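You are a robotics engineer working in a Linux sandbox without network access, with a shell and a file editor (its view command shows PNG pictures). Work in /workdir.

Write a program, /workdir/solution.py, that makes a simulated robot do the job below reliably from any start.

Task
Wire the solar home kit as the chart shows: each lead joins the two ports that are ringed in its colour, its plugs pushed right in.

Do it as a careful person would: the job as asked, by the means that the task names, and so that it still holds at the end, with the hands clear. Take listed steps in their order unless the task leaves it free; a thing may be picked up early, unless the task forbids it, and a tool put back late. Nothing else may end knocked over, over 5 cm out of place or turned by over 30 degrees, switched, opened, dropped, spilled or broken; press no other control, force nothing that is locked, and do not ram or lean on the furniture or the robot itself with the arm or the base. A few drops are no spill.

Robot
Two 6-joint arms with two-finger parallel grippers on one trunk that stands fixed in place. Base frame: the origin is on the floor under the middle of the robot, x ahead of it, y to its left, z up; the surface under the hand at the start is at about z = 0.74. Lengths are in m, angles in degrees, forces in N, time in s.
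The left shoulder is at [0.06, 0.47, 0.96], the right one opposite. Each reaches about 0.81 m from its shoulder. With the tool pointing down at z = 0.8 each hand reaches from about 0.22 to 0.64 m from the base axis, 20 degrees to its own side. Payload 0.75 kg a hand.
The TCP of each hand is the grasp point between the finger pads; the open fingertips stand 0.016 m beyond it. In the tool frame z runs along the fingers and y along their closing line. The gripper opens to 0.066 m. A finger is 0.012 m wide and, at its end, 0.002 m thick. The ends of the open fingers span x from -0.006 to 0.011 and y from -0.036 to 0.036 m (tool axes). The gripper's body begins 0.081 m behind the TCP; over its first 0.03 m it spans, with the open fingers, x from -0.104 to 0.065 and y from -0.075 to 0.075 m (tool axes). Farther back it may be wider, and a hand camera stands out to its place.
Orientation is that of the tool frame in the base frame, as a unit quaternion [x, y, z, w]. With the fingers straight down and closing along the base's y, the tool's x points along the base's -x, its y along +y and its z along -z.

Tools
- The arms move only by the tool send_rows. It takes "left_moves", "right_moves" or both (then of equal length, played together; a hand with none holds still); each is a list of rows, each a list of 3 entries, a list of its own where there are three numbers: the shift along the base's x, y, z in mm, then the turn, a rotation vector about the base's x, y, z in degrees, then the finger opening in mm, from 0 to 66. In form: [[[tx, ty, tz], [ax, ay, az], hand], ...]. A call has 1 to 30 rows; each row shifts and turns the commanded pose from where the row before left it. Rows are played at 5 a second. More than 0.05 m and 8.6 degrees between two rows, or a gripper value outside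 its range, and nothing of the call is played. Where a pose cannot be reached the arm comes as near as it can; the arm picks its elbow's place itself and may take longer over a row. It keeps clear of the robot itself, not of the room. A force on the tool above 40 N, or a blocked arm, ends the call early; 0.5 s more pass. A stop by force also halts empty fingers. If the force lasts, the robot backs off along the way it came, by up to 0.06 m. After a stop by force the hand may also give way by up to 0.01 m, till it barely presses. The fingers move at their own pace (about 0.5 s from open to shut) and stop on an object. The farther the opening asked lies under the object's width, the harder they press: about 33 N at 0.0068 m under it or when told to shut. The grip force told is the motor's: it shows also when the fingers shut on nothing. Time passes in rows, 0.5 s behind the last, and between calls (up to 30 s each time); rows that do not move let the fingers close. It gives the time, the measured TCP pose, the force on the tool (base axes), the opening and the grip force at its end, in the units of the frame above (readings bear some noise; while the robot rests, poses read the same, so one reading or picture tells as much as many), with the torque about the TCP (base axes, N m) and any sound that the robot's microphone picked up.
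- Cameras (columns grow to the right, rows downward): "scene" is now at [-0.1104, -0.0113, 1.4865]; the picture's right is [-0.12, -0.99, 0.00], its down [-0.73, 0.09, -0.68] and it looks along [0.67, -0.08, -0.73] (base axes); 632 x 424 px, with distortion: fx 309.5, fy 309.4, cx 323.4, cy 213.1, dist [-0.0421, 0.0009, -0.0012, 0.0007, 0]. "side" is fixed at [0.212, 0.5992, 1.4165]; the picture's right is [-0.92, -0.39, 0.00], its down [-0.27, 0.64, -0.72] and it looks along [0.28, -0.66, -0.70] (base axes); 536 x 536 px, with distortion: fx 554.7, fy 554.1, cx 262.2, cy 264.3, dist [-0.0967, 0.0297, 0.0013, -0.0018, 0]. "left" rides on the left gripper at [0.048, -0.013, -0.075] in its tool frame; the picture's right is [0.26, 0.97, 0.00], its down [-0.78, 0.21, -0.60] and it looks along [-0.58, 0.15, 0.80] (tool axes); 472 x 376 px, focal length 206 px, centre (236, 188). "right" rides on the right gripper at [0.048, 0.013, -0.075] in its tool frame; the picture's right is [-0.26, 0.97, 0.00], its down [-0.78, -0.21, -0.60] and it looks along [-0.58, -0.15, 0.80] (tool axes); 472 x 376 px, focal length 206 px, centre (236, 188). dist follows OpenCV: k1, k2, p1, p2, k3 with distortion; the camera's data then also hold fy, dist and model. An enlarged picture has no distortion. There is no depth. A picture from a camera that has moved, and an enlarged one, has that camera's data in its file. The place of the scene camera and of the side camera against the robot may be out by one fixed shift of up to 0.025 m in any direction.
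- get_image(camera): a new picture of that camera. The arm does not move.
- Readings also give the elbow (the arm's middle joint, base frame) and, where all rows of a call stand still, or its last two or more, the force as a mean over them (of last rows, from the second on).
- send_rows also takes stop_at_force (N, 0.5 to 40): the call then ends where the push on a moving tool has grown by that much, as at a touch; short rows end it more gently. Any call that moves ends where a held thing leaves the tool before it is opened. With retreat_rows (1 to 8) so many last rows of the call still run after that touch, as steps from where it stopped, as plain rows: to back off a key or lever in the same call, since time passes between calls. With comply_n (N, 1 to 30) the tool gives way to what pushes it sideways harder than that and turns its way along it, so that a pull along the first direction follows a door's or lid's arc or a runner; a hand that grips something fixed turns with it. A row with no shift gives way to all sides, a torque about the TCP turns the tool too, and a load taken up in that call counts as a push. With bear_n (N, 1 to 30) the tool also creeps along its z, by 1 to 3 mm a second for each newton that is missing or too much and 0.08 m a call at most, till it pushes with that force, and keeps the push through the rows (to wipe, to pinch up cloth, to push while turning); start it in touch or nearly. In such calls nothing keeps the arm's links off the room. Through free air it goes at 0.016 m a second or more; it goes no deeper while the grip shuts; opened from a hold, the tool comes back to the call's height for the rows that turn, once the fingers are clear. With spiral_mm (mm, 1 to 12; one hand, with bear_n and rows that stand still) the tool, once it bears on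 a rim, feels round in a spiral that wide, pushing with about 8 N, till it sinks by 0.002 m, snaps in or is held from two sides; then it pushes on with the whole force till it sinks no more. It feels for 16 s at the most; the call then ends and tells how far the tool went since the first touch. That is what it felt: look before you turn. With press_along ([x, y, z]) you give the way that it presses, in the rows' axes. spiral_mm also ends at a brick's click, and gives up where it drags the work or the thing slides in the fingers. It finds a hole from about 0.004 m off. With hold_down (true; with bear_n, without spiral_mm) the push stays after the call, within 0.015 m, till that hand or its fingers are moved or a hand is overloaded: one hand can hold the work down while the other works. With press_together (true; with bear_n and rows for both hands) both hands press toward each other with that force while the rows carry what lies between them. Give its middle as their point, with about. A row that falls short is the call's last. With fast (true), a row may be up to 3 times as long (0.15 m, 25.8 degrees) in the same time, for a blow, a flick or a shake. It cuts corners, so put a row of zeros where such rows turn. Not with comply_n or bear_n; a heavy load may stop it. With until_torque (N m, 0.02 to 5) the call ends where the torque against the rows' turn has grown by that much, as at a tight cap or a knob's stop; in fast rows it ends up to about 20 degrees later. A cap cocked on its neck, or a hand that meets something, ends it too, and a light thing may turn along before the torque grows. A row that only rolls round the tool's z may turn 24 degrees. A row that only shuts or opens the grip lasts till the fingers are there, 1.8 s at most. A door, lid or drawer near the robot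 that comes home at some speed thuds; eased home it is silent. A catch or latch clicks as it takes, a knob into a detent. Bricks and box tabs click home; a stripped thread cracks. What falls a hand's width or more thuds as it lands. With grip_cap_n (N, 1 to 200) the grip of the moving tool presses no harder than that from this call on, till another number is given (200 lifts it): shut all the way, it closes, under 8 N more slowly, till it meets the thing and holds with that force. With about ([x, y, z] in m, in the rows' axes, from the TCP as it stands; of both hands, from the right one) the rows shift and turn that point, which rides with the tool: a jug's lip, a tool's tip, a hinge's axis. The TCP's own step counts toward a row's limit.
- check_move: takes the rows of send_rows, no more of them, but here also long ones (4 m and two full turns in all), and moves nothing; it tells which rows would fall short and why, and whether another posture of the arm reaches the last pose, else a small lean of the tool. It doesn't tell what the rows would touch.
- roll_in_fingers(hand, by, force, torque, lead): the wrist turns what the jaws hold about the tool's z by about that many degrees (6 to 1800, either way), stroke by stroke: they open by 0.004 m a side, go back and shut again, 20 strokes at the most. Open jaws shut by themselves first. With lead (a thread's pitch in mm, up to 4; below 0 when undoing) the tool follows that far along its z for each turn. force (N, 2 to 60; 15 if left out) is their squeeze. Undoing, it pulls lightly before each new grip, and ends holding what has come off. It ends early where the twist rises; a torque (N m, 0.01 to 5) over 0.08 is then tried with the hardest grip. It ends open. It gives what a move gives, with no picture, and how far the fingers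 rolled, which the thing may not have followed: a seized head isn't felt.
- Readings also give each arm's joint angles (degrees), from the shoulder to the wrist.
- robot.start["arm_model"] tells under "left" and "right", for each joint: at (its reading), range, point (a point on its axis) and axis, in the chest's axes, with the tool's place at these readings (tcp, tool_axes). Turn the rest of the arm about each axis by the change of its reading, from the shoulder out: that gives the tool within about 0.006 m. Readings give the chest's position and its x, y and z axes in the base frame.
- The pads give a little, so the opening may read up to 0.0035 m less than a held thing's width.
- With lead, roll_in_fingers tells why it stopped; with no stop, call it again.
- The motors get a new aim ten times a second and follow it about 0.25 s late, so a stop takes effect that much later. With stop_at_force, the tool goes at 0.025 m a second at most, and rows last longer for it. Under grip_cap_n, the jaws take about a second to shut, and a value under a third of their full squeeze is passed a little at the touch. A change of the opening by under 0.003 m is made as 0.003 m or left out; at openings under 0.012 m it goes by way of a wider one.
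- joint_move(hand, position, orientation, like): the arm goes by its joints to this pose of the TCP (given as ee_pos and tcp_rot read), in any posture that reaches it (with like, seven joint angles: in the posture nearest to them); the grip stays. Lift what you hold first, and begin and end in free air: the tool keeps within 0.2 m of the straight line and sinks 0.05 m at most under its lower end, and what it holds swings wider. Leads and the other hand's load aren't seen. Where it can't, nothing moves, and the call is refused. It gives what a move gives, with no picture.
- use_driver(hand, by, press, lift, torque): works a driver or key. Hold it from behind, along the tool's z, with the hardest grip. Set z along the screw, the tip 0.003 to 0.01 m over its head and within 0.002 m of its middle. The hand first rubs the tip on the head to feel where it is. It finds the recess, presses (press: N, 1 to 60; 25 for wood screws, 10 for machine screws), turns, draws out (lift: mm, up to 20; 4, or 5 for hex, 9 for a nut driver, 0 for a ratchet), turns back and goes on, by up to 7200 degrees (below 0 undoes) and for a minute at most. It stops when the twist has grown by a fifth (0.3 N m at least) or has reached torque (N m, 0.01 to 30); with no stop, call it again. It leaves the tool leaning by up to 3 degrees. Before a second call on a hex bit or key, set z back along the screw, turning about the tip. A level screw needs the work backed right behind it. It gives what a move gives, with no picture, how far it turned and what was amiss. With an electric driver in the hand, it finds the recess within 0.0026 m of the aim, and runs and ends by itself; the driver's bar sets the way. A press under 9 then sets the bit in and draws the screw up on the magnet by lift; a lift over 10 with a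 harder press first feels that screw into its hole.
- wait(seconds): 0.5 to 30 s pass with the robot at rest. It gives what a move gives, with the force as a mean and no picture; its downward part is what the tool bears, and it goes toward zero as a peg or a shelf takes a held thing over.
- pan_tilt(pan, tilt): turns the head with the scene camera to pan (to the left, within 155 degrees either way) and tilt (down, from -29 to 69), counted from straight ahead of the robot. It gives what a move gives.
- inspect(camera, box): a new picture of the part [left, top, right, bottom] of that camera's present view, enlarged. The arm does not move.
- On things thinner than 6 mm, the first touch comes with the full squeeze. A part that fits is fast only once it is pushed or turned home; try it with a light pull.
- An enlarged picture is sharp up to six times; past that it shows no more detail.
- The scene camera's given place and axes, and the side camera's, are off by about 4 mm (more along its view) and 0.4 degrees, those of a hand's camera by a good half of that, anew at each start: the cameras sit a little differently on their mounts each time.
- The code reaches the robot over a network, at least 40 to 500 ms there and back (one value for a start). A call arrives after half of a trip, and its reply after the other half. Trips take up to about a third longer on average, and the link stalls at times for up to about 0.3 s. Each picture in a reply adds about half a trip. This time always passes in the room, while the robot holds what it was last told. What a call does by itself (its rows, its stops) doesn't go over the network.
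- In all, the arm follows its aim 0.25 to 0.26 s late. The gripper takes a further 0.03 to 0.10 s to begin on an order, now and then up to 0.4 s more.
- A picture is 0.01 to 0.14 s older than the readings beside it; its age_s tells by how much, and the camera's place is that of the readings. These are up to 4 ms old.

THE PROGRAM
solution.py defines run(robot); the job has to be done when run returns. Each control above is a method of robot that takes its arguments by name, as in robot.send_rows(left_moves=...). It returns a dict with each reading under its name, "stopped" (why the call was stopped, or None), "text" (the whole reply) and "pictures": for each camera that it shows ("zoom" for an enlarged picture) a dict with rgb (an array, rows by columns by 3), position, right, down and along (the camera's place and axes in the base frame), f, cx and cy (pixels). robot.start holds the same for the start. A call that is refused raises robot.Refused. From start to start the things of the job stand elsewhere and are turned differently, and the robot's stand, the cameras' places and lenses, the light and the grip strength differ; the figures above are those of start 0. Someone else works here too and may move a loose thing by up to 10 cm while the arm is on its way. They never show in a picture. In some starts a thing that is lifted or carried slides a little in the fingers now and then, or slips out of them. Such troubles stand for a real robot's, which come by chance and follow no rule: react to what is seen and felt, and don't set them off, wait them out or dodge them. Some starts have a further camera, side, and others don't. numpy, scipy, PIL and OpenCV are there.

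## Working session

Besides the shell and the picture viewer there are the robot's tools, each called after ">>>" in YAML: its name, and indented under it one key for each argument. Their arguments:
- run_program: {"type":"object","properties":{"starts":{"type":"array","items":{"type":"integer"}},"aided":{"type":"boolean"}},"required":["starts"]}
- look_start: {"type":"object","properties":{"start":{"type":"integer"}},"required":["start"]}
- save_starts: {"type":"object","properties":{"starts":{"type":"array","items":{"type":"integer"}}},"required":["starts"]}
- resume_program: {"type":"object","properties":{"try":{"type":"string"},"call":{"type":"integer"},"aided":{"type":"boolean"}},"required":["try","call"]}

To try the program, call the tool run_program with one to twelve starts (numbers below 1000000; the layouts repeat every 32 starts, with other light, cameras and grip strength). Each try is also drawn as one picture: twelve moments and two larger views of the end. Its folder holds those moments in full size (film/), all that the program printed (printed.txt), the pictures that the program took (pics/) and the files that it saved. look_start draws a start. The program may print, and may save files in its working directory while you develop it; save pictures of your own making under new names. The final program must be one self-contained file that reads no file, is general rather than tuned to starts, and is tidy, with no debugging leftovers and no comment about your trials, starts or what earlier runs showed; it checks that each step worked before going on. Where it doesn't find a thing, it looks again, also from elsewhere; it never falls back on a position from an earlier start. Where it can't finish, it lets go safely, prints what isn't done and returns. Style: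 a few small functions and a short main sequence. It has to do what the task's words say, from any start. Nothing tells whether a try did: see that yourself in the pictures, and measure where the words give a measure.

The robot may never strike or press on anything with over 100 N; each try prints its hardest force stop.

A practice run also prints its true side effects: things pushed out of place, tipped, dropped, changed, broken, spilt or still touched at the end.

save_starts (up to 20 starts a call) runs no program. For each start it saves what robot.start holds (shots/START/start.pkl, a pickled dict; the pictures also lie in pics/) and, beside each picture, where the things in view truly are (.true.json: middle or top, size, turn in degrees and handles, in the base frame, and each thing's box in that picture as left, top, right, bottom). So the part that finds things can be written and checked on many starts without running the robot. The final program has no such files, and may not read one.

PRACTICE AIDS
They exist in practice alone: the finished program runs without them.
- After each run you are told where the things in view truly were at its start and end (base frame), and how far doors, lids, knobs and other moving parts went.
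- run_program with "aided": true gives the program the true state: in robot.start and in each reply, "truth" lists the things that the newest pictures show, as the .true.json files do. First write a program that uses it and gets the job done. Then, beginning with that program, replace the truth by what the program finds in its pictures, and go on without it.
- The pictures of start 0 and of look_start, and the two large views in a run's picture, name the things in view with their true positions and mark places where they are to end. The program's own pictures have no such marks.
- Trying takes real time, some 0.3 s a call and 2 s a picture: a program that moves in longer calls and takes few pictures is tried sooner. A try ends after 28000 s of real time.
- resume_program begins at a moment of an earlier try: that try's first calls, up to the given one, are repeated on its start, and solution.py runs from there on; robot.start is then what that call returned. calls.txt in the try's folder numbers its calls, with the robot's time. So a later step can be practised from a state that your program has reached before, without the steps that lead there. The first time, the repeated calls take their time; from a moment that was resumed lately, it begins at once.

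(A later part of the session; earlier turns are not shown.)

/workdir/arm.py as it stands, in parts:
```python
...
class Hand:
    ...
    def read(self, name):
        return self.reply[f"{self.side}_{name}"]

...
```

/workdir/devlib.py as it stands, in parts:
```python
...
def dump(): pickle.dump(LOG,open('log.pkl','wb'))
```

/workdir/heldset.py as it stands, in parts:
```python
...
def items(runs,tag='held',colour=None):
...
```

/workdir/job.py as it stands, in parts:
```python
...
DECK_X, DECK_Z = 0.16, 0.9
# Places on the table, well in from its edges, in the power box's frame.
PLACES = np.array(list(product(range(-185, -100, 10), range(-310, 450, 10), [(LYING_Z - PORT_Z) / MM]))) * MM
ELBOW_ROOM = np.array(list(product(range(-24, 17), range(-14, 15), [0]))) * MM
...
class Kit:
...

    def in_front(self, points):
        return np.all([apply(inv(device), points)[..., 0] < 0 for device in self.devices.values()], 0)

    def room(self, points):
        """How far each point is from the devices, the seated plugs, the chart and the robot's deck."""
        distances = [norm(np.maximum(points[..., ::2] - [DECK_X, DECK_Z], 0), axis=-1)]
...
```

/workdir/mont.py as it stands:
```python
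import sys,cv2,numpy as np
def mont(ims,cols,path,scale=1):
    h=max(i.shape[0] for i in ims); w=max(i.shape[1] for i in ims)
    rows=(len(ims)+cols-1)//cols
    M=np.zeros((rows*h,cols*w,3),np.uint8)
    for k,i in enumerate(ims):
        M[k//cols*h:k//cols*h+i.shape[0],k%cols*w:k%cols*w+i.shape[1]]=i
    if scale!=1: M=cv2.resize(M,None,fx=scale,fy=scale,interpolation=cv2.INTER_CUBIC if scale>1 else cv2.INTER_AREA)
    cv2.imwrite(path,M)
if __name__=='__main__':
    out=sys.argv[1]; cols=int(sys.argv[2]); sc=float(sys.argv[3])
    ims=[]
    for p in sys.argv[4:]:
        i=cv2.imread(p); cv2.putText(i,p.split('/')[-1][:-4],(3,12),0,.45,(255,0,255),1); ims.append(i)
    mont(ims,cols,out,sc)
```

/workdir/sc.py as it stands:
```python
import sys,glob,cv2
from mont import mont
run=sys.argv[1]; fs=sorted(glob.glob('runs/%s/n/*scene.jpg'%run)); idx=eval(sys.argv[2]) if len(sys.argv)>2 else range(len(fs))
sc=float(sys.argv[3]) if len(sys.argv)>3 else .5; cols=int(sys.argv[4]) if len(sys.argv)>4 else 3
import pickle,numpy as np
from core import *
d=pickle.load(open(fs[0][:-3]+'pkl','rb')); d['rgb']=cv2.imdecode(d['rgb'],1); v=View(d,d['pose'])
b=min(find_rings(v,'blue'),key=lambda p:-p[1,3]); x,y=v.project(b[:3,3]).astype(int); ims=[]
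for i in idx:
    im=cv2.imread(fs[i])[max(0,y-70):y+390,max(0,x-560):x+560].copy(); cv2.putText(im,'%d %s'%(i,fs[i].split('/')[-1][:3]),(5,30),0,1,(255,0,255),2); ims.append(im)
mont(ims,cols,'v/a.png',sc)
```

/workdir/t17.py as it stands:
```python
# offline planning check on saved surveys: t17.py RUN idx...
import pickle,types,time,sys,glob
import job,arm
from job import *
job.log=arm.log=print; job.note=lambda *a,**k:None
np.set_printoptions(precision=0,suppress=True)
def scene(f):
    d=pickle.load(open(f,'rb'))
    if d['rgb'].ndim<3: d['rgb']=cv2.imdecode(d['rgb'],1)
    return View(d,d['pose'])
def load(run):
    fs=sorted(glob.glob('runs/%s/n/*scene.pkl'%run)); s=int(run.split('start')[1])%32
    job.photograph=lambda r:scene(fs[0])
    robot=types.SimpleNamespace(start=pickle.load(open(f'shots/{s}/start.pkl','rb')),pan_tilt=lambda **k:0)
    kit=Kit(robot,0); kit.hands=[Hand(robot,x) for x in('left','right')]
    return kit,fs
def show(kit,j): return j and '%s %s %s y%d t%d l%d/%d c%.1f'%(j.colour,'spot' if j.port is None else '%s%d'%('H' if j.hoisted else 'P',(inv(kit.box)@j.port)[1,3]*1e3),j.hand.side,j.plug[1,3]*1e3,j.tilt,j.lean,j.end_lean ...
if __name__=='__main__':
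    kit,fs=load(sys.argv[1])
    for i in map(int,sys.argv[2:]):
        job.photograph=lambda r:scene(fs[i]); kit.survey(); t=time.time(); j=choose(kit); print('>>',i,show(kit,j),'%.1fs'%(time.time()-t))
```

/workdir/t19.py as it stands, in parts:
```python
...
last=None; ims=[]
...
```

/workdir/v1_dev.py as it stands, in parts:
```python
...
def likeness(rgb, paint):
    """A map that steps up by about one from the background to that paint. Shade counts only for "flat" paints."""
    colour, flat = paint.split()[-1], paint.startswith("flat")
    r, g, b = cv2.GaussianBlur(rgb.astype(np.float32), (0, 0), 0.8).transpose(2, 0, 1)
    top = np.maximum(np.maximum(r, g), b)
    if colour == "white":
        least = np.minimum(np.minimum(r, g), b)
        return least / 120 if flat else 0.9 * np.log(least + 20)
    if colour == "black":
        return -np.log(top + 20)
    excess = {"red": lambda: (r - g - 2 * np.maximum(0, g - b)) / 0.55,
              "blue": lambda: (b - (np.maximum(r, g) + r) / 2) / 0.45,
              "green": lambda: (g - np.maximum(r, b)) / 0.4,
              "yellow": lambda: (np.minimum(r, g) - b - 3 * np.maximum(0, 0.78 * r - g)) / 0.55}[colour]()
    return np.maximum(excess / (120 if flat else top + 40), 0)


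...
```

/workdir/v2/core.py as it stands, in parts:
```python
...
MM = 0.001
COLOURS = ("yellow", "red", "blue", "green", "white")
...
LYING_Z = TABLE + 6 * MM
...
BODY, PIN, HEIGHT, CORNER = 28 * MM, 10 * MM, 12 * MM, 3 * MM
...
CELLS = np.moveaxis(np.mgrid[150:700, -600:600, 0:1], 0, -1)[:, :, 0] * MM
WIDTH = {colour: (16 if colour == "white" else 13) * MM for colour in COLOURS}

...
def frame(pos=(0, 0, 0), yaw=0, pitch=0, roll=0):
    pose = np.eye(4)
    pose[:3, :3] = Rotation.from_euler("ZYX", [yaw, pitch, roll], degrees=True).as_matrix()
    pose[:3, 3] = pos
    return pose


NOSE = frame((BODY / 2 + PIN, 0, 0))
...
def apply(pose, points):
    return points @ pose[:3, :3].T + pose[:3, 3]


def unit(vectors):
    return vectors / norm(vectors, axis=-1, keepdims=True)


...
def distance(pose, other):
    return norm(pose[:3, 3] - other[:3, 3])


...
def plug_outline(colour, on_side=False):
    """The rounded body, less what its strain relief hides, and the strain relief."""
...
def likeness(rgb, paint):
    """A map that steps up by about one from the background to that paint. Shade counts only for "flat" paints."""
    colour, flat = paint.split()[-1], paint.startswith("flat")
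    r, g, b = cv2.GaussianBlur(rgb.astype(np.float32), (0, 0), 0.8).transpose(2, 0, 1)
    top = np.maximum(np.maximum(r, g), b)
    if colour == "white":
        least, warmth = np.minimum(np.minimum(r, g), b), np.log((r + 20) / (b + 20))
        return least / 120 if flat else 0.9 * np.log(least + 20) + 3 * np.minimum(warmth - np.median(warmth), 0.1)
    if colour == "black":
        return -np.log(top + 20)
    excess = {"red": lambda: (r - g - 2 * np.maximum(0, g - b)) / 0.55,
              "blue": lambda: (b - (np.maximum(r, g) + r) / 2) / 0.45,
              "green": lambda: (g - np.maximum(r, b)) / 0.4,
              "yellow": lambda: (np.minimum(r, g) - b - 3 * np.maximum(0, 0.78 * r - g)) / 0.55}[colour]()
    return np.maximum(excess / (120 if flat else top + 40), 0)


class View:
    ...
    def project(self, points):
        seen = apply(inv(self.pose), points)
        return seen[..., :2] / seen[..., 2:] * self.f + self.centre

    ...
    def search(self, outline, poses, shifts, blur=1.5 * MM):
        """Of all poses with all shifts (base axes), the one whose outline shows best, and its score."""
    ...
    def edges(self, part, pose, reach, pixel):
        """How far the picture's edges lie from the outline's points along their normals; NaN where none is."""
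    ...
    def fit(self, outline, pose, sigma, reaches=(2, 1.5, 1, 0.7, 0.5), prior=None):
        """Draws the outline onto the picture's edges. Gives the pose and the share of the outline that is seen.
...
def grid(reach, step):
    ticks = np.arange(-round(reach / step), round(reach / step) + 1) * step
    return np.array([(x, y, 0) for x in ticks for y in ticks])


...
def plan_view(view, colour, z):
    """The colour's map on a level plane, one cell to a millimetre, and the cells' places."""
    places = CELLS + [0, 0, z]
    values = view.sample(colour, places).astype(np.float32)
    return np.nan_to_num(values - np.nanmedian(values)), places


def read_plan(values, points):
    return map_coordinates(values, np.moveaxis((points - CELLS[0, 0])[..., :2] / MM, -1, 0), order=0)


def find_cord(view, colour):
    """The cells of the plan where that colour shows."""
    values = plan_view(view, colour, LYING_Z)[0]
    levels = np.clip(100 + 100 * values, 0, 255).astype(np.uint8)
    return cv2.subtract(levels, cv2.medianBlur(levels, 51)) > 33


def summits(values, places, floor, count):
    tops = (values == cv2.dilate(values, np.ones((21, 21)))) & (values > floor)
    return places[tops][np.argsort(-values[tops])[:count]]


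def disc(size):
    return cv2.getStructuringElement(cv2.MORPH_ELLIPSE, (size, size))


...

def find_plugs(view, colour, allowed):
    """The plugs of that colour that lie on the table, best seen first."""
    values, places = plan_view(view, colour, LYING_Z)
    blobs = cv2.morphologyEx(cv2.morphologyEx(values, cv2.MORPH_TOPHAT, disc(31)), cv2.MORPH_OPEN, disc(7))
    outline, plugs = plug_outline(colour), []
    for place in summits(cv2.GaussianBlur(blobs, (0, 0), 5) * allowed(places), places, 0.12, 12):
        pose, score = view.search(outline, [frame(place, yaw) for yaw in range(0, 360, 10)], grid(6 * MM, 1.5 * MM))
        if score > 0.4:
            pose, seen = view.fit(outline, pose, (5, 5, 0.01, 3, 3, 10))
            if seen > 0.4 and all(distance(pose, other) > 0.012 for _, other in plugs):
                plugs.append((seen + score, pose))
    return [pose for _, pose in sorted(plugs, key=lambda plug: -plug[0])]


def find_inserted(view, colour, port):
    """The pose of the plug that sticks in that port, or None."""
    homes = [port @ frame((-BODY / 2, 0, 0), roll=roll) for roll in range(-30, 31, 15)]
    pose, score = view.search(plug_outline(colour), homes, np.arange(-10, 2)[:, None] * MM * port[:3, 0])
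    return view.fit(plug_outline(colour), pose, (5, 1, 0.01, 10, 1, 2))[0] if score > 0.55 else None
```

```bash
cd /workdir && cp core.py core_v2.py && python3 - <<'P'
s=open('core.py').read()
a=s.index('def find_plugs('); b=s.index('def find_inserted(')
s=s[:a]+'''def find_plugs(view, colour, allowed):
    """Poses in which plugs of that colour may lie on the table, each with its merit."""
    values, places = plan_view(view, colour, LYING_Z)
    values = standing_out(values)
    blobs = cv2.morphologyEx(values, cv2.MORPH_OPEN, disc(7))
    outline, plugs = plug_outline(colour), []
    for place in summits(cv2.GaussianBlur(blobs, (0, 0), 5) * allowed(places), places, 0.12, 12):
        found, score = view.search(outline, [frame(place, yaw) for yaw in range(0, 360, 10)], grid(6 * MM, 1.5 * MM))
        for turn in (0, 180) if score > 0.4 else ():
            pose, seen = view.fit(outline, found @ frame(yaw=turn), (5, 5, 0.01, 3, 3, 10))
            paint = np.median(read_plan(values, apply(pose, grid(4 * MM, MM) * [2.5, 1, 1])))
            cord = np.minimum(read_plan(values, apply(pose, TAIL)).max(1) / paint, 1).mean() if paint > 0.2 else 0
            if seen > 0.4 and paint > 0.2:
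                plugs.append((seen + score + cord, pose, (seen, score, cord, paint)))
    return plugs


'''+s[b:]
s=s.replace('''def find_cord(view, colour):
    """The cells of the plan where that colour shows."""
    values = plan_view(view, colour, LYING_Z)[0]
    levels = np.clip(100 + 100 * values, 0, 255).astype(np.uint8)
    return cv2.subtract(levels, cv2.medianBlur(levels, 51)) > 33
''','''def standing_out(values):
    """How far the values rise over those round them."""
    levels = np.clip(100 + 100 * values, 0, 255).astype(np.uint8)
    return cv2.subtract(levels, cv2.medianBlur(levels, 51)).astype(np.float32) / 100


def find_cord(view, colour):
    """The cells of the plan where that colour shows."""
    return standing_out(plan_view(view, colour, LYING_Z)[0]) > 0.33
''')
s=s.replace('''WIDTH = {''','''# Lines across the way of the cord behind a plug, in the plug's frame.
TAIL = np.array([[(-back, share * (back - 24), 0) for share in np.linspace(-0.7, 0.7, 15)] for back in range(28, 48, 2)]) * MM
WIDTH = {''')
open('core.py','w').write(s)
P
cat > t24.py <<'P'
# white (or other) plug candidates on all saved surveys
import sys,glob,pickle,time
from t17 import *
import core
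job.log=arm.log=lambda *a,**k:None
colour=sys.argv[1]; out=[]
for run in sys.argv[2:]:
    run=run.split('/')[1]
    kit,fs=load(run)
    for i,f in enumerate(fs):
        view=scene(f); view.pose=kit.camera
        known=[p for p in [find_inserted(view,colour,kit.ports[colour,s]) for s in (1,-1)] if p is not None]
        if len(known)==2: continue
        c=sorted(find_plugs(view,colour,kit.in_front),key=lambda x:-x[0])
        out.append(dict(run=run,i=i,f=f,known=known,c=c,cam=kit.camera))
pickle.dump(out,open('v/cands_%s.pkl'%colour,'wb')); print(len(out))
P
time python3 t24.py white runs/019_* runs/02[0124]_*
```

```text
117
real	1m45.598s
user	1m43.386s
sys	0m2.242s
```

```bash
cd /workdir && cat > t25.py <<'P'
import sys,pickle
from t17 import scene
from core import *
from mont import mont
out=pickle.load(open('v/cands_%s.pkl'%sys.argv[1],'rb')); ims=[]; seen=[]; good=0
for o in out:
    view=None; eye=o['cam'][:3,3]; taken=list(o['known'])
    for m,p,parts in o['c']:
        if any(norm(np.cross(p[:3,3]-eye,unit(q[:3,3]-eye)))<.015 for q in taken): continue
        twin=max([mm for mm,q,_ in o['c'] if distance(p,q)<.012 and p[:3,0]@q[:3,0]<0] or [0])
        extra=len(taken)>=2; taken.append(p)
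        if any(r==o['run'] and distance(p@NOSE,q@NOSE)<.004 for r,q in seen): continue
        seen.append((o['run'],p))
        if m>2.5 and m-twin>.6 and not extra: good+=1; continue
        if view is None: view=scene(o['f']); view.pose=o['cam']
        im=view.rgb[...,::-1].copy(); a,b=view.project(apply(p,np.array([[0,0,0],[.024,0,0]]))).astype(int)
        cv2.arrowedLine(im,tuple(a),tuple(b),(255,0,255),1)
        im=cv2.resize(cv2.copyMakeBorder(im,70,70,70,70,0)[a[1]:a[1]+140,a[0]:a[0]+140],None,fx=1.3,fy=1.3)
        for k,t in enumerate(['%s/%s %d%s'%(o['run'][1:3],o['run'].split('start')[1],o['i'],' X'*extra),'%.2f tw%.2f'%(m,twin),' '.join('%.2f'%x for x in parts)]): cv2.putText(im,t,(2,[14,160,177][k]),0,.48,(0,255,255),1)
        ims.append(im)
    if len(taken)<2: print('missing',o['run'],o['i'],len(o['known']),len(taken))
print('good',good,'shown',len(ims)); mont(ims,10,'v/a.png',1)
P
python3 t25.py white
```

```text
missing 019_start14 11 0 1
missing 019_start14 14 0 1
missing 019_start14 15 0 1
missing 019_start14 16 0 1
missing 019_start3 3 0 1
missing 024_start71 4 0 1
missing 024_start71 8 1 1
missing 024_start71 12 1 1
good 68 shown 83
```

View /workdir/v/a.png

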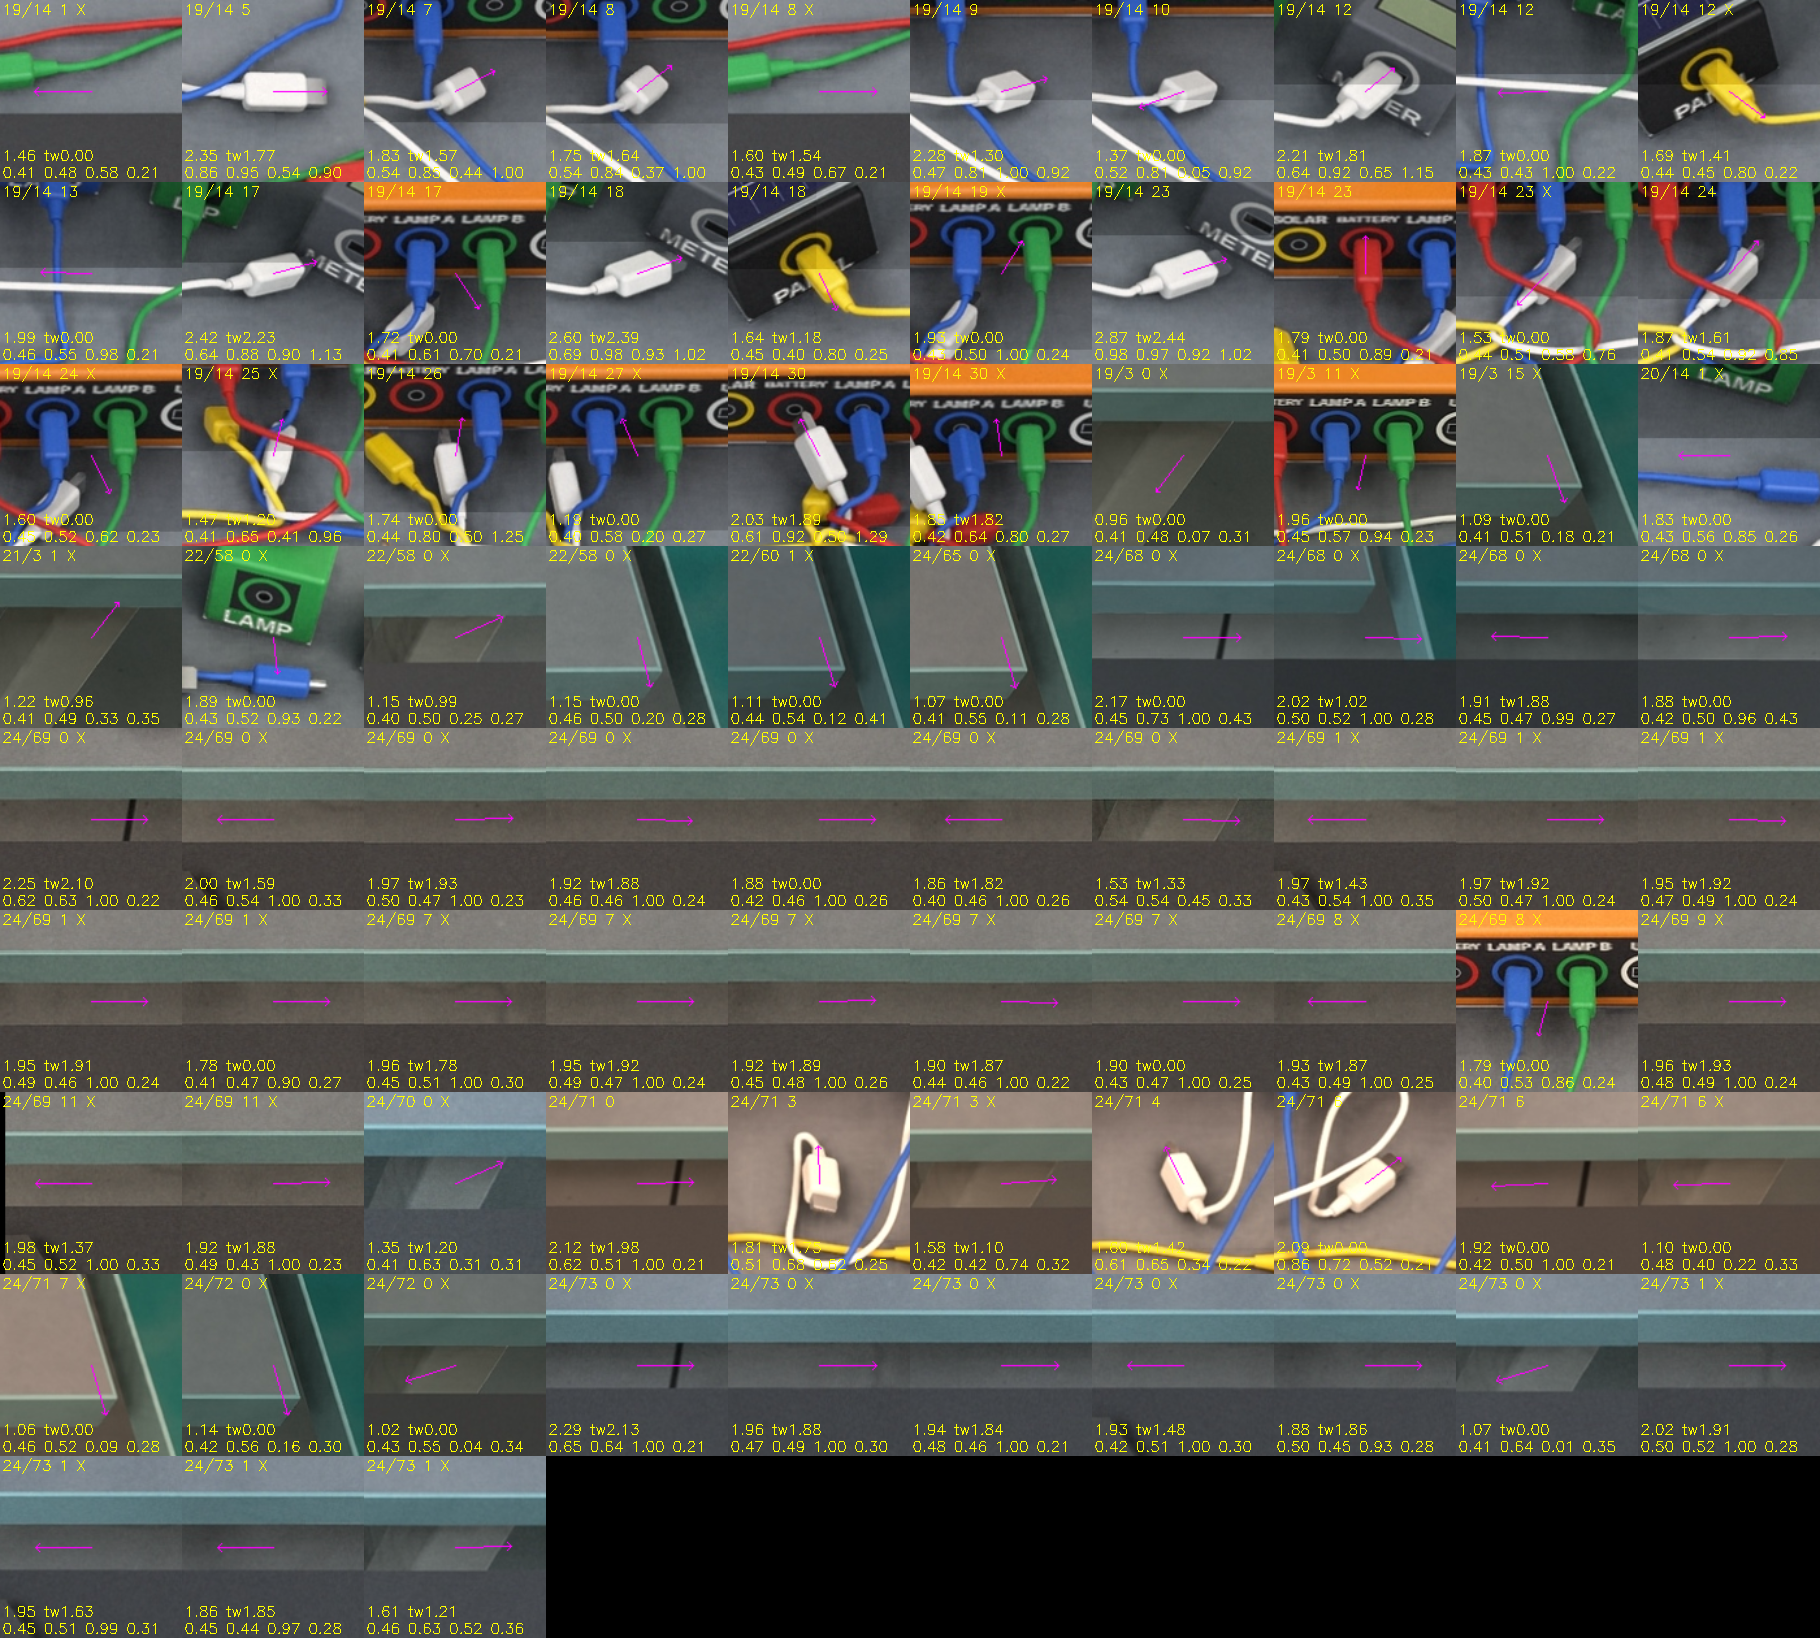

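```bash
cd /workdir && python3 - <<'P'
import pickle
from t17 import scene
from core import *
out=pickle.load(open('v/cands_white.pkl','rb')); done=set()
for o in out:
    if o['i']>1 or o['run'] in done: continue
    c=[x for x in o['c'] if x[2][1]>.6 and x[2][0]>.7]
    if not c: continue
    done.add(o['run']); v=scene(o['f']); v.pose=o['cam']; p=c[0][1]
    px=lambda q:v.rgb[tuple(v.project(apply(p,np.array(q))).astype(int)[::-1])]
    print(o['run'],'top',px([0,0,.006]),'table',px([0,.03,-.006]),px([0,-.03,-.006]),'median',np.median(v.rgb.reshape(-1,3),0),'%.2f'%c[0][2][3])
P
cat t19.py heldset.py
```

```text
019_start14 top [244 241 237] table [130 136 143] [104 110 117] median [104. 108. 104.] 0.87
019_start3 top [228 227 213] table [69 72 70] [112 115 113] median [86. 92. 85.] 0.86
020_start14 top [245 242 238] table [130 136 143] [104 110 117] median [104. 109. 104.] 0.88
021_start13 top [253 254 245] table [207 193  81] [116 118 112] median [ 90. 109.  97.] 0.55
021_start3 top [229 226 212] table [65 67 68] [111 114 112] median [85. 92. 85.] 0.85
022_start45 top [215 223 223] table [224 204  79] [ 85  94 103] median [63. 89. 89.] 0.97
022_start56 top [255 255 255] table [243  88  85] [128 143 152] median [129. 144. 150.] 0.90
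022_start58 top [245 244 234] table [125 129 130] [103 108 107] median [ 92. 105.  99.] 0.81
022_start60 top [214 216 210] table [79 86 89] [ 49 116  65] median [76. 84. 80.] 1.00
024_start65 top [248 232 215] table [124 121 117] [108 107 103] median [97. 98. 88.] 0.82
024_start66 top [217 215 207] table [87 92 95] [ 83  94 121] median [81. 87. 82.] 0.90
024_start68 top [214 225 223] table [ 99 111 117] [ 88 100 106] median [69. 85. 83.] 1.00
024_start69 top [255 244 230] table [255 225  60] [130 129 125] median [ 91. 103.  93.] 0.65
024_start70 top [251 255 255] table [129 143 155] [44 47 55] median [ 90. 118. 120.] 0.99
024_start71 top [254 255 235] table [232 201  92] [89 79 72] median [116. 112.  95.] 0.26
024_start72 top [229 229 211] table [107 112 110] [100 107 104] median [81. 91. 83.] 0.91
024_start73 top [253 253 253] table [128 140 150] [120 132 142] median [ 91. 112. 113.] 0.96
from heldset import *
import sys
from dbg import draw
from mont import mont
np.set_printoptions(precision=1,suppress=True,linewidth=200)
def sight(view,outline,guess):
    pitched = [guess @ frame(pitch=pitch) for pitch in range(-18, 19, 3)]
    found, score = view.search(outline, pitched, grid(7 * MM, 0.7 * MM)[:, [0, 2, 1]] @ guess[:3, :3].T, 0.7 * MM)
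    fits=[]
    for start in (guess,found):
        fits.append(view.fit(outline, start, (3, 0.5, 1.5, 0.5, 5, 1), (1.5, 1, 0.7, 0.5, 0.5), guess)+(view.last,))
    k=int(fits[1][1]>fits[0][1]+.03)
    return fits[k]+(k,fits[0][1],fits[1][1])
last=None; ims=[]
for name,j,c,op,v,guess,d in items(sys.argv[2:],colour=sys.argv[1]):
    if (name[:-4],j)!=last: held=inv(v.pose)@guess; last=(name[:-4],j); print()
    g=v.pose@held
    f,seen,L,k,s0,s1=sight(v,plug_outline(c,op<WIDTH[c]-1.65*MM),g)
    print(name[-3:],k,'%.2f %.2f'%(s0,s1),unscrew(inv(g)@f)*[1e3,1e3,1e3,57,57,57],'old %.2f'%d['k']['seen'])
    held=inv(v.pose)@f; ims.append(draw(v,1,L))
mont(ims[:30],6,'v/a.png',.65)
import pickle,glob,re,numpy as np
from core import *
def items(runs,tag='held',colour=None):
    import os
    for run in runs:
        if not os.path.exists(run+"/dev.txt"): continue
        c=None; op=0; j=0
        for l in open(run+'/dev.txt'):
            if l.startswith('JOB'): c=re.search('yellow|red|blue|green|white',l)[0]; j+=1
            if l.startswith('  shut'): op=float(l.split()[1])
            m=re.match(r'(\d+_%s) '%tag,l)
            if m and (colour is None or c==colour):
                d=pickle.load(open('%s/n/%s.pkl'%(run,m[1]),'rb'))
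                if d.get('last') is None or 'at' not in d['k']: continue
                yield run[5:]+'/'+m[1][:3],j,c,op,View(d,d['pose']),d['last']@inv(screw(d['k']['at'])),d
```

```bash
cd /workdir && python3 - <<'P'
s=open('core.py').read()
s=s.replace('''        least, warmth = np.minimum(np.minimum(r, g), b), np.log((r + 20) / (b + 20))
''','''        least = np.minimum(np.minimum(r, g), b)
        warmth = np.log((r + 20) / (b + 20)) + np.clip((least - 190) / 150, 0, 0.2)
''')
s=s.replace('''            cord = np.minimum(read_plan(values, apply(pose, TAIL)).max(1) / paint, 1).mean() if paint > 0.2 else 0
            if seen > 0.4 and paint > 0.2:
''','''            if seen > 0.4 and paint > 0.35:
                cord = np.minimum(read_plan(values, apply(pose, TAIL)).max(1) / paint, 1).mean()
''')
open('core.py','w').write(s)
s=open('job.py').read()
s=s.replace('''    def in_front(self, points):
        return np.all([apply(inv(device), points)[..., 0] < 0 for device in self.devices.values()], 0)
''','''    def in_front(self, points):
        """Which points lie on the table, in front of the devices."""
        before = np.all([apply(inv(device), points)[..., 0] < 0 for device in self.devices.values()], 0)
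        return before & (apply(inv(self.box), points)[..., :2] > TABLE_CORNER).all(-1)
''')
s=s.replace('''# Places on the table, well in from its edges, in the power box's frame.
''','''# In the power box's frame: the table's near right corner, and places well in from its edges.
TABLE_CORNER = np.array([-245, -360]) * MM
''')
open('job.py','w').write(s)
P
python3 t24.py white runs/019_* runs/02[0124]_* && python3 t25.py white
```

```text
117
missing 019_start14 11 0 1
missing 019_start14 12 0 1
missing 019_start14 13 0 1
missing 019_start14 14 0 1
missing 019_start14 15 0 1
missing 019_start14 16 0 1
missing 019_start14 17 0 1
missing 019_start14 18 0 1
missing 019_start14 19 0 1
missing 019_start14 20 0 1
missing 019_start14 21 0 1
missing 019_start14 22 0 1
missing 019_start14 29 0 1
missing 019_start3 3 0 1
missing 024_start71 6 0 1
missing 024_start71 7 0 1
missing 024_start71 8 0 1
good 71 shown 16
```

View /workdir/v/a.png

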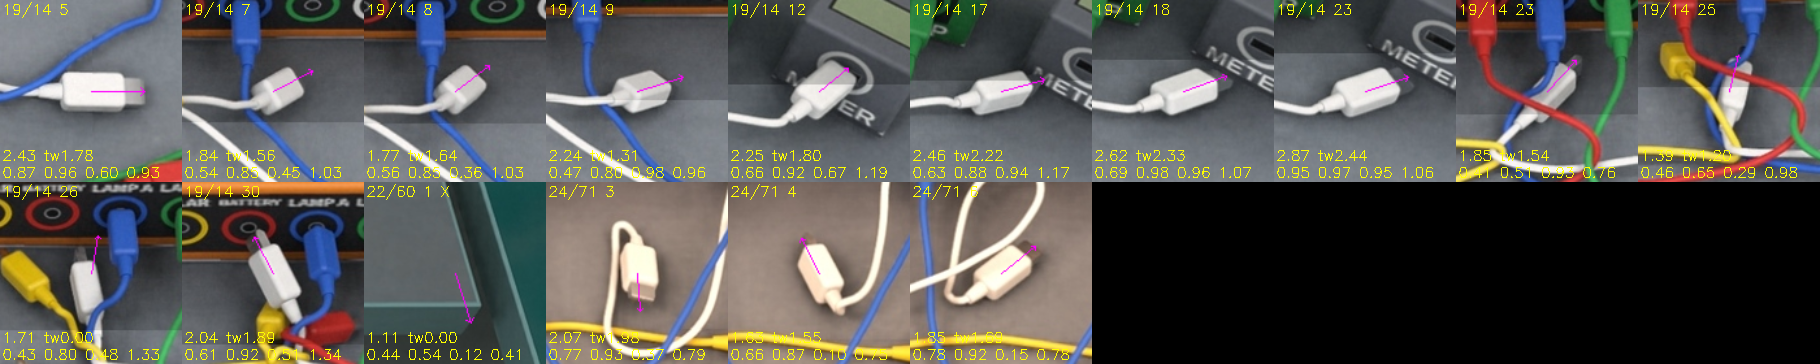

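```bash
cd /workdir && cat > t26.py <<'P'
import sys,glob,pickle,time
from t17 import *
from mont import mont
job.log=arm.log=lambda *a,**k:None
rows=[];ims=[]
for run in sys.argv[1:]:
    run=run.split('/')[1]
    kit,fs=load(run); last={}
    for i,f in enumerate(fs):
        view=scene(f); view.pose=kit.camera
        for key,port in kit.ports.items():
            homes = [port @ frame((-BODY / 2, 0, 0), roll=roll) for roll in range(-30, 31, 15)]
            pose, score = view.search(plug_outline(key[0]), homes, np.arange(-10, 2)[:, None] * MM * port[:3, 0])
            p,seen=view.fit(plug_outline(key[0]), pose, (5, 1, 0.01, 10, 1, 2))
            rows.append((key[0],score,seen,(inv(port)@p)[0,3]*1e3+14))
            if .4<score<.72 and abs(last.get(key,0)-score)>.04:
                a=view.project(port[:3,3]).astype(int); im=cv2.resize(view.rgb[a[1]-40:a[1]+80,a[0]-60:a[0]+60,::-1],None,fx=1.4,fy=1.4)
                cv2.putText(im,'%s/%s %d %s'%(run[1:3],run.split('start')[1],i,key[0][0]),(2,14),0,.48,(0,255,255),1); cv2.putText(im,'%.2f %.2f %.1f'%rows[-1][1:],(2,162),0,.48,(0,255,255),1); ims.append(im)
            last[key]=score
for c in COLOURS:
    s=np.array([r[1] for r in rows if r[0]==c]); print(c,np.histogram(s,np.arange(0,1.06,.05))[0])
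    d=np.array([r[3] for r in rows if r[0]==c and r[1]>.55]); print('   depth',np.histogram(d,np.r_[-12,-6,-4,-3,-2,-1,0,1,2,5])[0])
mont(ims[:60],10,'v/a.png',1)
P
python3 t26.py runs/02[0124]_*
```

```text
yellow [  0   0   0  20 193   0   0   0   0   0   0   0   0   0   0   0   0   0
  41 140   8]
   depth [  0   0   0   0   0  37 151   1   0]
red [  0   0   0  17 304  12   0   0   0   0   0   0   0   0   0   0   0   1
  57  11   0]
   depth [ 0  0  0  0  0  9 60  0  0]
blue [  0   0   0  22  97  12   0   0   0   0   0   0   0   0   1   5  20  43
 202   0   0]
   depth [  0   0   0   0   0   3 249  19   0]
green [  2   8   0  58 210  31   0   0   0   0   0   0   0   0   0   0   0  16
  69   8   0]
   depth [ 0  0  0  0  0  0 72 21  0]
white [  0   1  23  22  29  30   3   0   0   0   2   0  11   8   4   9   3  82
 137  36   2]
   depth [  0   0   0   0  29  68 183  12   0]
```

View /workdir/v/a.png

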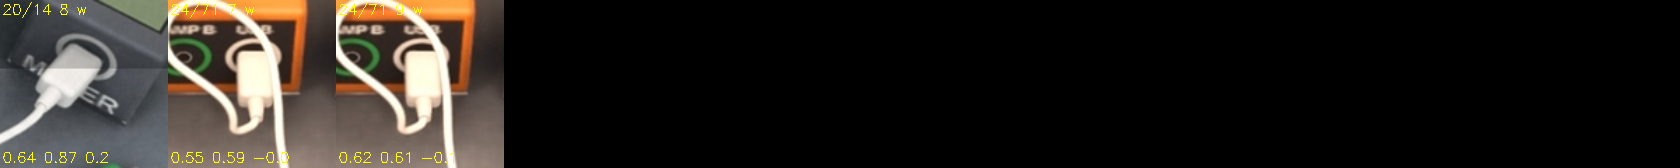

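```bash
cd /workdir && for d in runs/02[0124]_*; do echo -n "$d: "; grep "^in" $d/dev.txt | grep -o "w-\?1:[-0-9.]*" | sort -t: -k1,1 -s | awk -F: '{a[$1]=a[$1]" "$2} END{for(k in a) printf "%s:%s | ",k,a[k]; print ""}'; done | cut -c1-220
```

```text
runs/020_start14: w-1: 0.9 0.8 0.8 0.7 0.7 0.1 0.1 0.1 0.1 0.1 0.1 -0.0 0.0 -0.0 -0.0 -0.1 -0.2 -0.3 -0.9 -0.3 | w1: 0.3 0.1 0.1 0.1 -0.1 -0.1 -0.6 -0.6 -0.6 -0.6 -0.6 -0.7 -0.8 -0.8 -0.8 -0.8 -0.9 -1.0 -1.2 -1.2 -1.3 | 
runs/021_start13: w1: 0.4 0.4 0.4 0.4 0.4 0.3 0.3 0.3 0.3 0.3 | 
runs/021_start3: w-1: 0.6 0.4 0.5 0.4 0.4 0.4 0.4 0.4 0.4 0.4 | w1: -0.4 -0.5 -0.5 -0.5 -0.5 -0.5 -0.6 | 
runs/022_start45: w-1: 0.5 0.5 0.5 0.5 0.4 0.4 0.5 0.5 0.4 0.4 | w1: 0.2 0.2 0.2 0.2 0.3 0.3 0.3 0.3 0.3 | 
runs/022_start56: w-1: -0.1 -0.1 -0.1 -0.1 0.2 0.2 0.2 0.2 0.1 0.1 | w1: 0.7 0.5 0.5 0.9 0.9 0.8 0.8 0.7 0.6 | 
runs/022_start58: w-1: -0.1 -0.1 -0.1 -0.1 -0.0 -0.4 -0.4 | w1: -1.8 -0.5 -0.5 -0.5 -0.5 -0.6 -0.6 -0.6 | 
runs/022_start60: w-1: 0.7 0.5 0.5 -0.2 -0.2 -0.2 -0.2 -0.2 -0.2 -0.2 -0.2 | w1: 0.5 0.5 0.5 0.5 0.5 0.6 0.5 0.5 0.5 0.5 | 
runs/024_start65: w-1: 0.5 0.4 0.5 0.4 0.4 0.4 0.4 0.5 0.4 0.5 0.4 | w1: 0.2 0.1 0.1 0.1 0.1 0.1 0.1 0.1 0.1 0.1 | 
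runs/024_start66: w-1: 0.4 0.3 0.3 0.3 0.3 0.3 0.2 0.2 0.2 0.2 | w1: -0.6 -0.6 -0.6 -0.6 -0.6 -0.7 -0.7 -0.6 -0.7 | 
runs/024_start68: w-1: 0.4 0.2 0.2 0.2 0.2 0.2 0.2 0.2 0.2 0.2 | w1: 0.3 0.4 0.4 0.4 0.3 0.2 0.2 0.2 0.2 | 
runs/024_start69: w-1: 0.4 0.4 -1.4 -1.4 -1.5 -1.5 0.7 | w1: 0.1 0.2 0.3 0.2 0.3 -0.1 0.1 | 
runs/024_start70: w-1: 1.2 1.2 1.2 1.2 1.1 1.1 1.2 1.0 1.2 1.1 1.2 1.1 | w1: 0.1 0.2 0.2 0.2 0.3 0.2 0.2 0.2 0.2 0.2 0.2 | 
runs/024_start71: w1: -0.2 -0.1 0.4 0.4 0.4 0.4 0.4 0.4 0.4 0.4 | 
runs/024_start72: w-1: 0.5 0.3 0.3 0.3 0.3 0.3 0.3 0.2 0.3 0.3 0.3 0.3 0.3 | w1: 0.1 0.2 0.2 0.2 0.2 0.2 0.2 0.2 0.2 0.2 0.2 0.2 | 
runs/024_start73: w-1: 0.6 0.6 0.5 0.5 0.5 0.4 0.5 0.5 0.4 0.4 0.4 | w1: -0.2 -0.1 -0.1 -0.1 -0.1 -0.1 -0.1 -0.1 -0.1 -0.1 | 
```

```bash
cd /workdir && python3 summ.py runs/024_start69 | sed 's/; the commanded pose.*//' | cut -c1-200; grep "^in" runs/024_start69/dev.txt; cat > t27.py <<'P'
import sys
from t17 import *
from mont import mont
job.log=arm.log=lambda *a,**k:None
kit,fs=load(sys.argv[1]); key=eval(sys.argv[2]); ims=[]
for i in eval(sys.argv[3]):
    view=scene(fs[i]); view.pose=kit.camera; port=kit.ports[key]
    p=find_inserted(view,key[0],port); a=view.project(port[:3,3]).astype(int); im=cv2.resize(view.rgb[a[1]-25:a[1]+65,a[0]-45:a[0]+45,::-1],None,fx=3,fy=3,interpolation=cv2.INTER_CUBIC)
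    if p is not None: cv2.putText(im,'%d %.1f'%(i,(inv(port)@p)[0,3]*1e3+14),(2,20),0,.7,(0,255,255),2)
    ims.append(im)
mont(ims,6,'v/a.png',1)
P
python3 t27.py 020_start14 "('white',1)" "(2,5,8,14,19,22)"; cp v/a.png v/b.png; python3 t27.py 024_start69 "('white',-1)" "range(2,8)"; python3 mont.py v/c.png 1 1 v/a.png v/b.png; python3 sc.py 024_start69 "range(2,13)" 0.42 4
```

```text
== runs/024_start69
errors [-0.3  0.2  0.3 -1.7 -1.4  1.7  7.2  0.6 -0.1] 1.1174785237663896
errors [-0.1  0.2 -0.  -0.5  0.9 -3.4 16.8  4.  -0.8] 1.5375542290425592
white right 20 8 port -283 0  c2.7 | plug [1.0, 1.0, 1.0] dn 1 op 0.015 | piv 0.3 held 0.81 port 0.56 gaps 5 0.2,0.5 | push ['18:11.!']
white right 30 0 port -66 0  c2.9 | plug [1.0, 0.99, 0.99] dn 2 op 0.015 | piv 0.0 held 0.73 port 0.41 gaps 12 -0.2,0.1 | push ['12:-0.9', '18:8.6!']
blue right 40 0 port 0 8 H c11.5 | plug [0.77, 0.77, 0.8] dn 2 op 0.0121 | piv -3.9 held 0.79 port 0.36 gaps 5 -0.3,-0.4 | push ['15:10.3!']
blue right 20 -8 port -135 0  c2.1 | plug [1.0, 1.0, 1.0] dn 1 op 0.0111 | piv 7.3 held 0.85 port 0.35 gaps 5 0.3,0.2 | push ['12:9.9!']
yellow left 20 0 port 65 0 H c5.2 | plug [0.98, 1.0, 1.0] dn 2 op 0.0119 | piv 1.0 held 0.76 port 0.45 gaps 6 0.1,0.3 | push ['12:9.6!']
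yellow left 20 0 port 274 0  c1.2 | plug [1.0, 1.0, 1.0] dn 2 op 0.0109 | piv 0.4 held 0.78 port 0.47 gaps 5 0.4,-0.6 | push ['15:10.4!']
green right 30 0 port -33 0 H c11.6 | plug [0.82, 0.82, 0.84] dn 2 op 0.0122 | piv 3.8 held 0.76 port 0.38 gaps 6 0.5,0.1 | push ['15:9.1!'] NB nearest [-0.   0.  -0.   0.  -0.2 -0.2]
green right 20 0 port -213 0  c1.1 | plug [0.88, 1.0, 1.0] dn 1 op 0.0121 | piv 0.1 held 0.69 port 0.45 gaps 5 0.3,0.6 | push ['18:10.1!']
red left 20 0 port 154 0  c2.4 | plug [1.0, 1.0, 1.0] dn 1 op 0.0119 | piv 0.8 held 0.8 port 0.42 gaps 6 0.1,0.1 | push ['12:9.9!']
red left 30 0 port 32 0  c2.6 | plug [1.0, 1.0, 1.0] dn 1 op 0.0119 | piv 0.9 held 0.75 port 0.41 gaps 6 -0.1,-0.4 | push ['12:8.1!']
white right 30 0 port -66 0 H c12.8 | plug [0.92, 0.92, 0.92] dn 1 op 0.015 | piv 1.3 held 0.71 port 0.46 gaps 6 0.,0. | push ['21:8.7!'] STOP stopped in row 2 (right hand): the arm was blocked
white right 20 0 port -283 0  c1.1 | plug [1.0, 1.0, 1.0] dn 2 op 0.015 | piv 0.2 held 0.86 port 0.55 gaps 5 0.5,0.4 | push ['18:10.8!']
in
in w-1:0.4
in w1:0.1 w-1:0.4
in b1:0.8 w1:0.2 w-1:-1.4
in b1:0.8 b-1:1.0 w1:0.3 w-1:-1.4
in y-1:-0.1 b1:0.8 b-1:1.0 w1:0.2 w-1:-1.5
in y1:0.5 y-1:-0.0 b1:0.8 b-1:1.1 w1:0.3 w-1:-1.5
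in y1:0.4 y-1:-0.0 b1:0.8 b-1:1.2 g1:0.4
in y1:0.6 y-1:0.0 b1:0.7 b-1:1.1 g1:0.6 g-1:0.7
in y1:0.4 y-1:0.2 r1:0.4 b1:0.7 b-1:1.1 g1:0.5 g-1:0.7
in y1:0.4 y-1:-0.0 r1:0.5 r-1:0.4 b1:0.7 b-1:1.1 g1:0.6 g-1:0.7
in y1:0.5 y-1:-0.1 r1:0.4 r-1:0.3 b1:0.7 b-1:1.1 g1:0.5 g-1:0.8 w1:-0.1
in y1:0.5 y-1:-0.0 r1:0.4 r-1:0.3 b1:0.7 b-1:1.0 g1:0.5 g-1:0.7 w1:0.1 w-1:0.7
```

View /workdir/v/c.png

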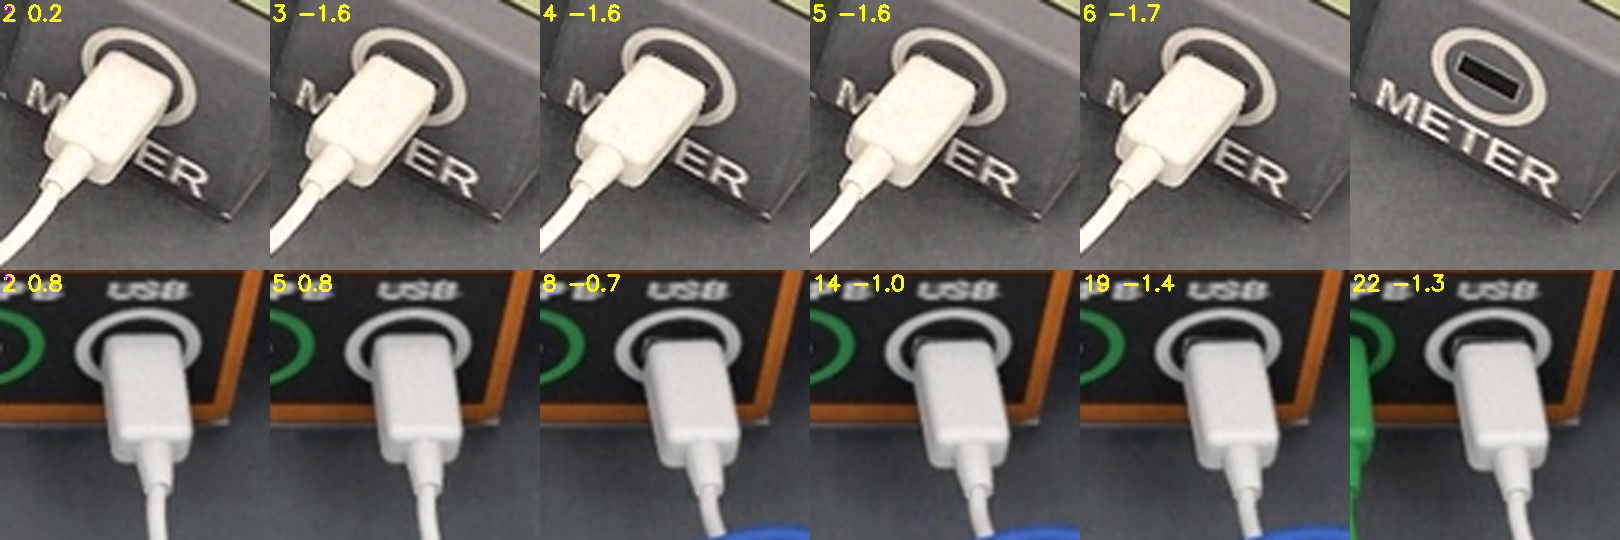

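View /workdir/v/a.png

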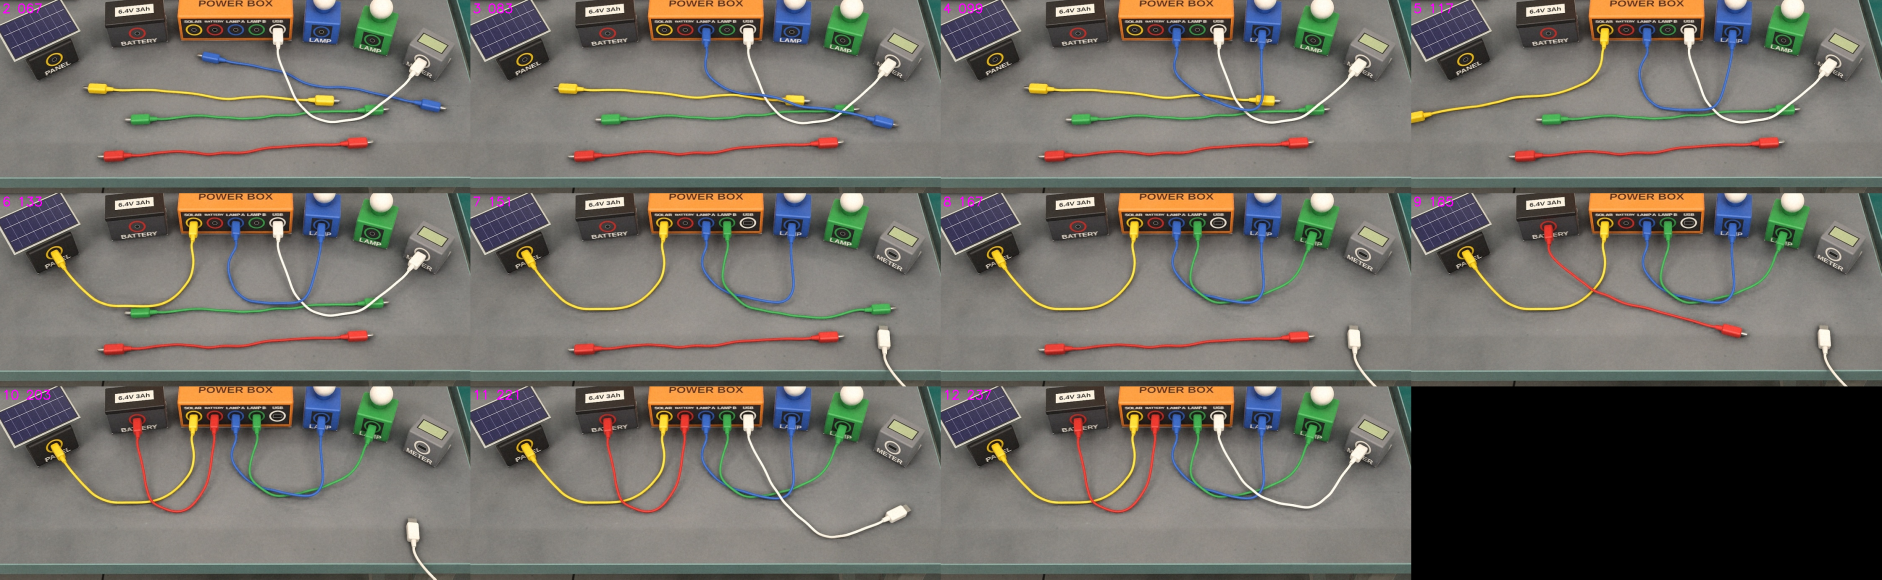

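```bash
cd /workdir && ls runs/024_start69/n/*.jpg | sed 's/.*\///' | awk -F_ '($1>=61&&$1<=68)||($1>=133&&$1<=140)' | tr '\n' ' '; python3 mont.py v/a.png 6 0.55 runs/024_start69/n/0{62,64,65,66,67,68}_*.jpg runs/024_start69/n/1{34,36,37,38,39,40}_*.jpg; grep "^loose" runs/024_start69/dev.txt | sed -n '3p;7p'
```

```text
061_held.jpg 062_port.jpg 063_held.jpg 064_port.jpg 065_held.jpg 066_port.jpg 067_scene.jpg 068_plug.jpg 133_scene.jpg 134_plug.jpg 135_plug.jpg 136_plug.jpg 137_held.jpg 138_held.jpg 139_held.jpg 140_port.jpg loose y:420,229,86,c0.1 y:398,-111,-92,c0.3 r:303,187,93,c0.2 r:324,-152,-86,c0.1 b:481,60,75,c0.1 b:388,-268,-105,c0.1 g:364,158,92,c0.1
loose r:303,187,93,c0.2 r:324,-152,-86,c0.1 g:364,158,92,c8.4 g:381,-182,-86,c5.4
```

View /workdir/v/a.png

```text
read_image /workdir/v/a.png failed: ret.returncode=1, ret.stderr=b'convert: the picture is 6072x912 pixels; each side may be at most 4096\n'
```

```bash
cd /workdir && python3 mont.py v/a.png 5 0.6 runs/024_start69/n/0{68,70,71,72,73}_*.jpg runs/024_start69/n/1{34,36,37,38,39}_*.jpg
```

```text
(no output)
```

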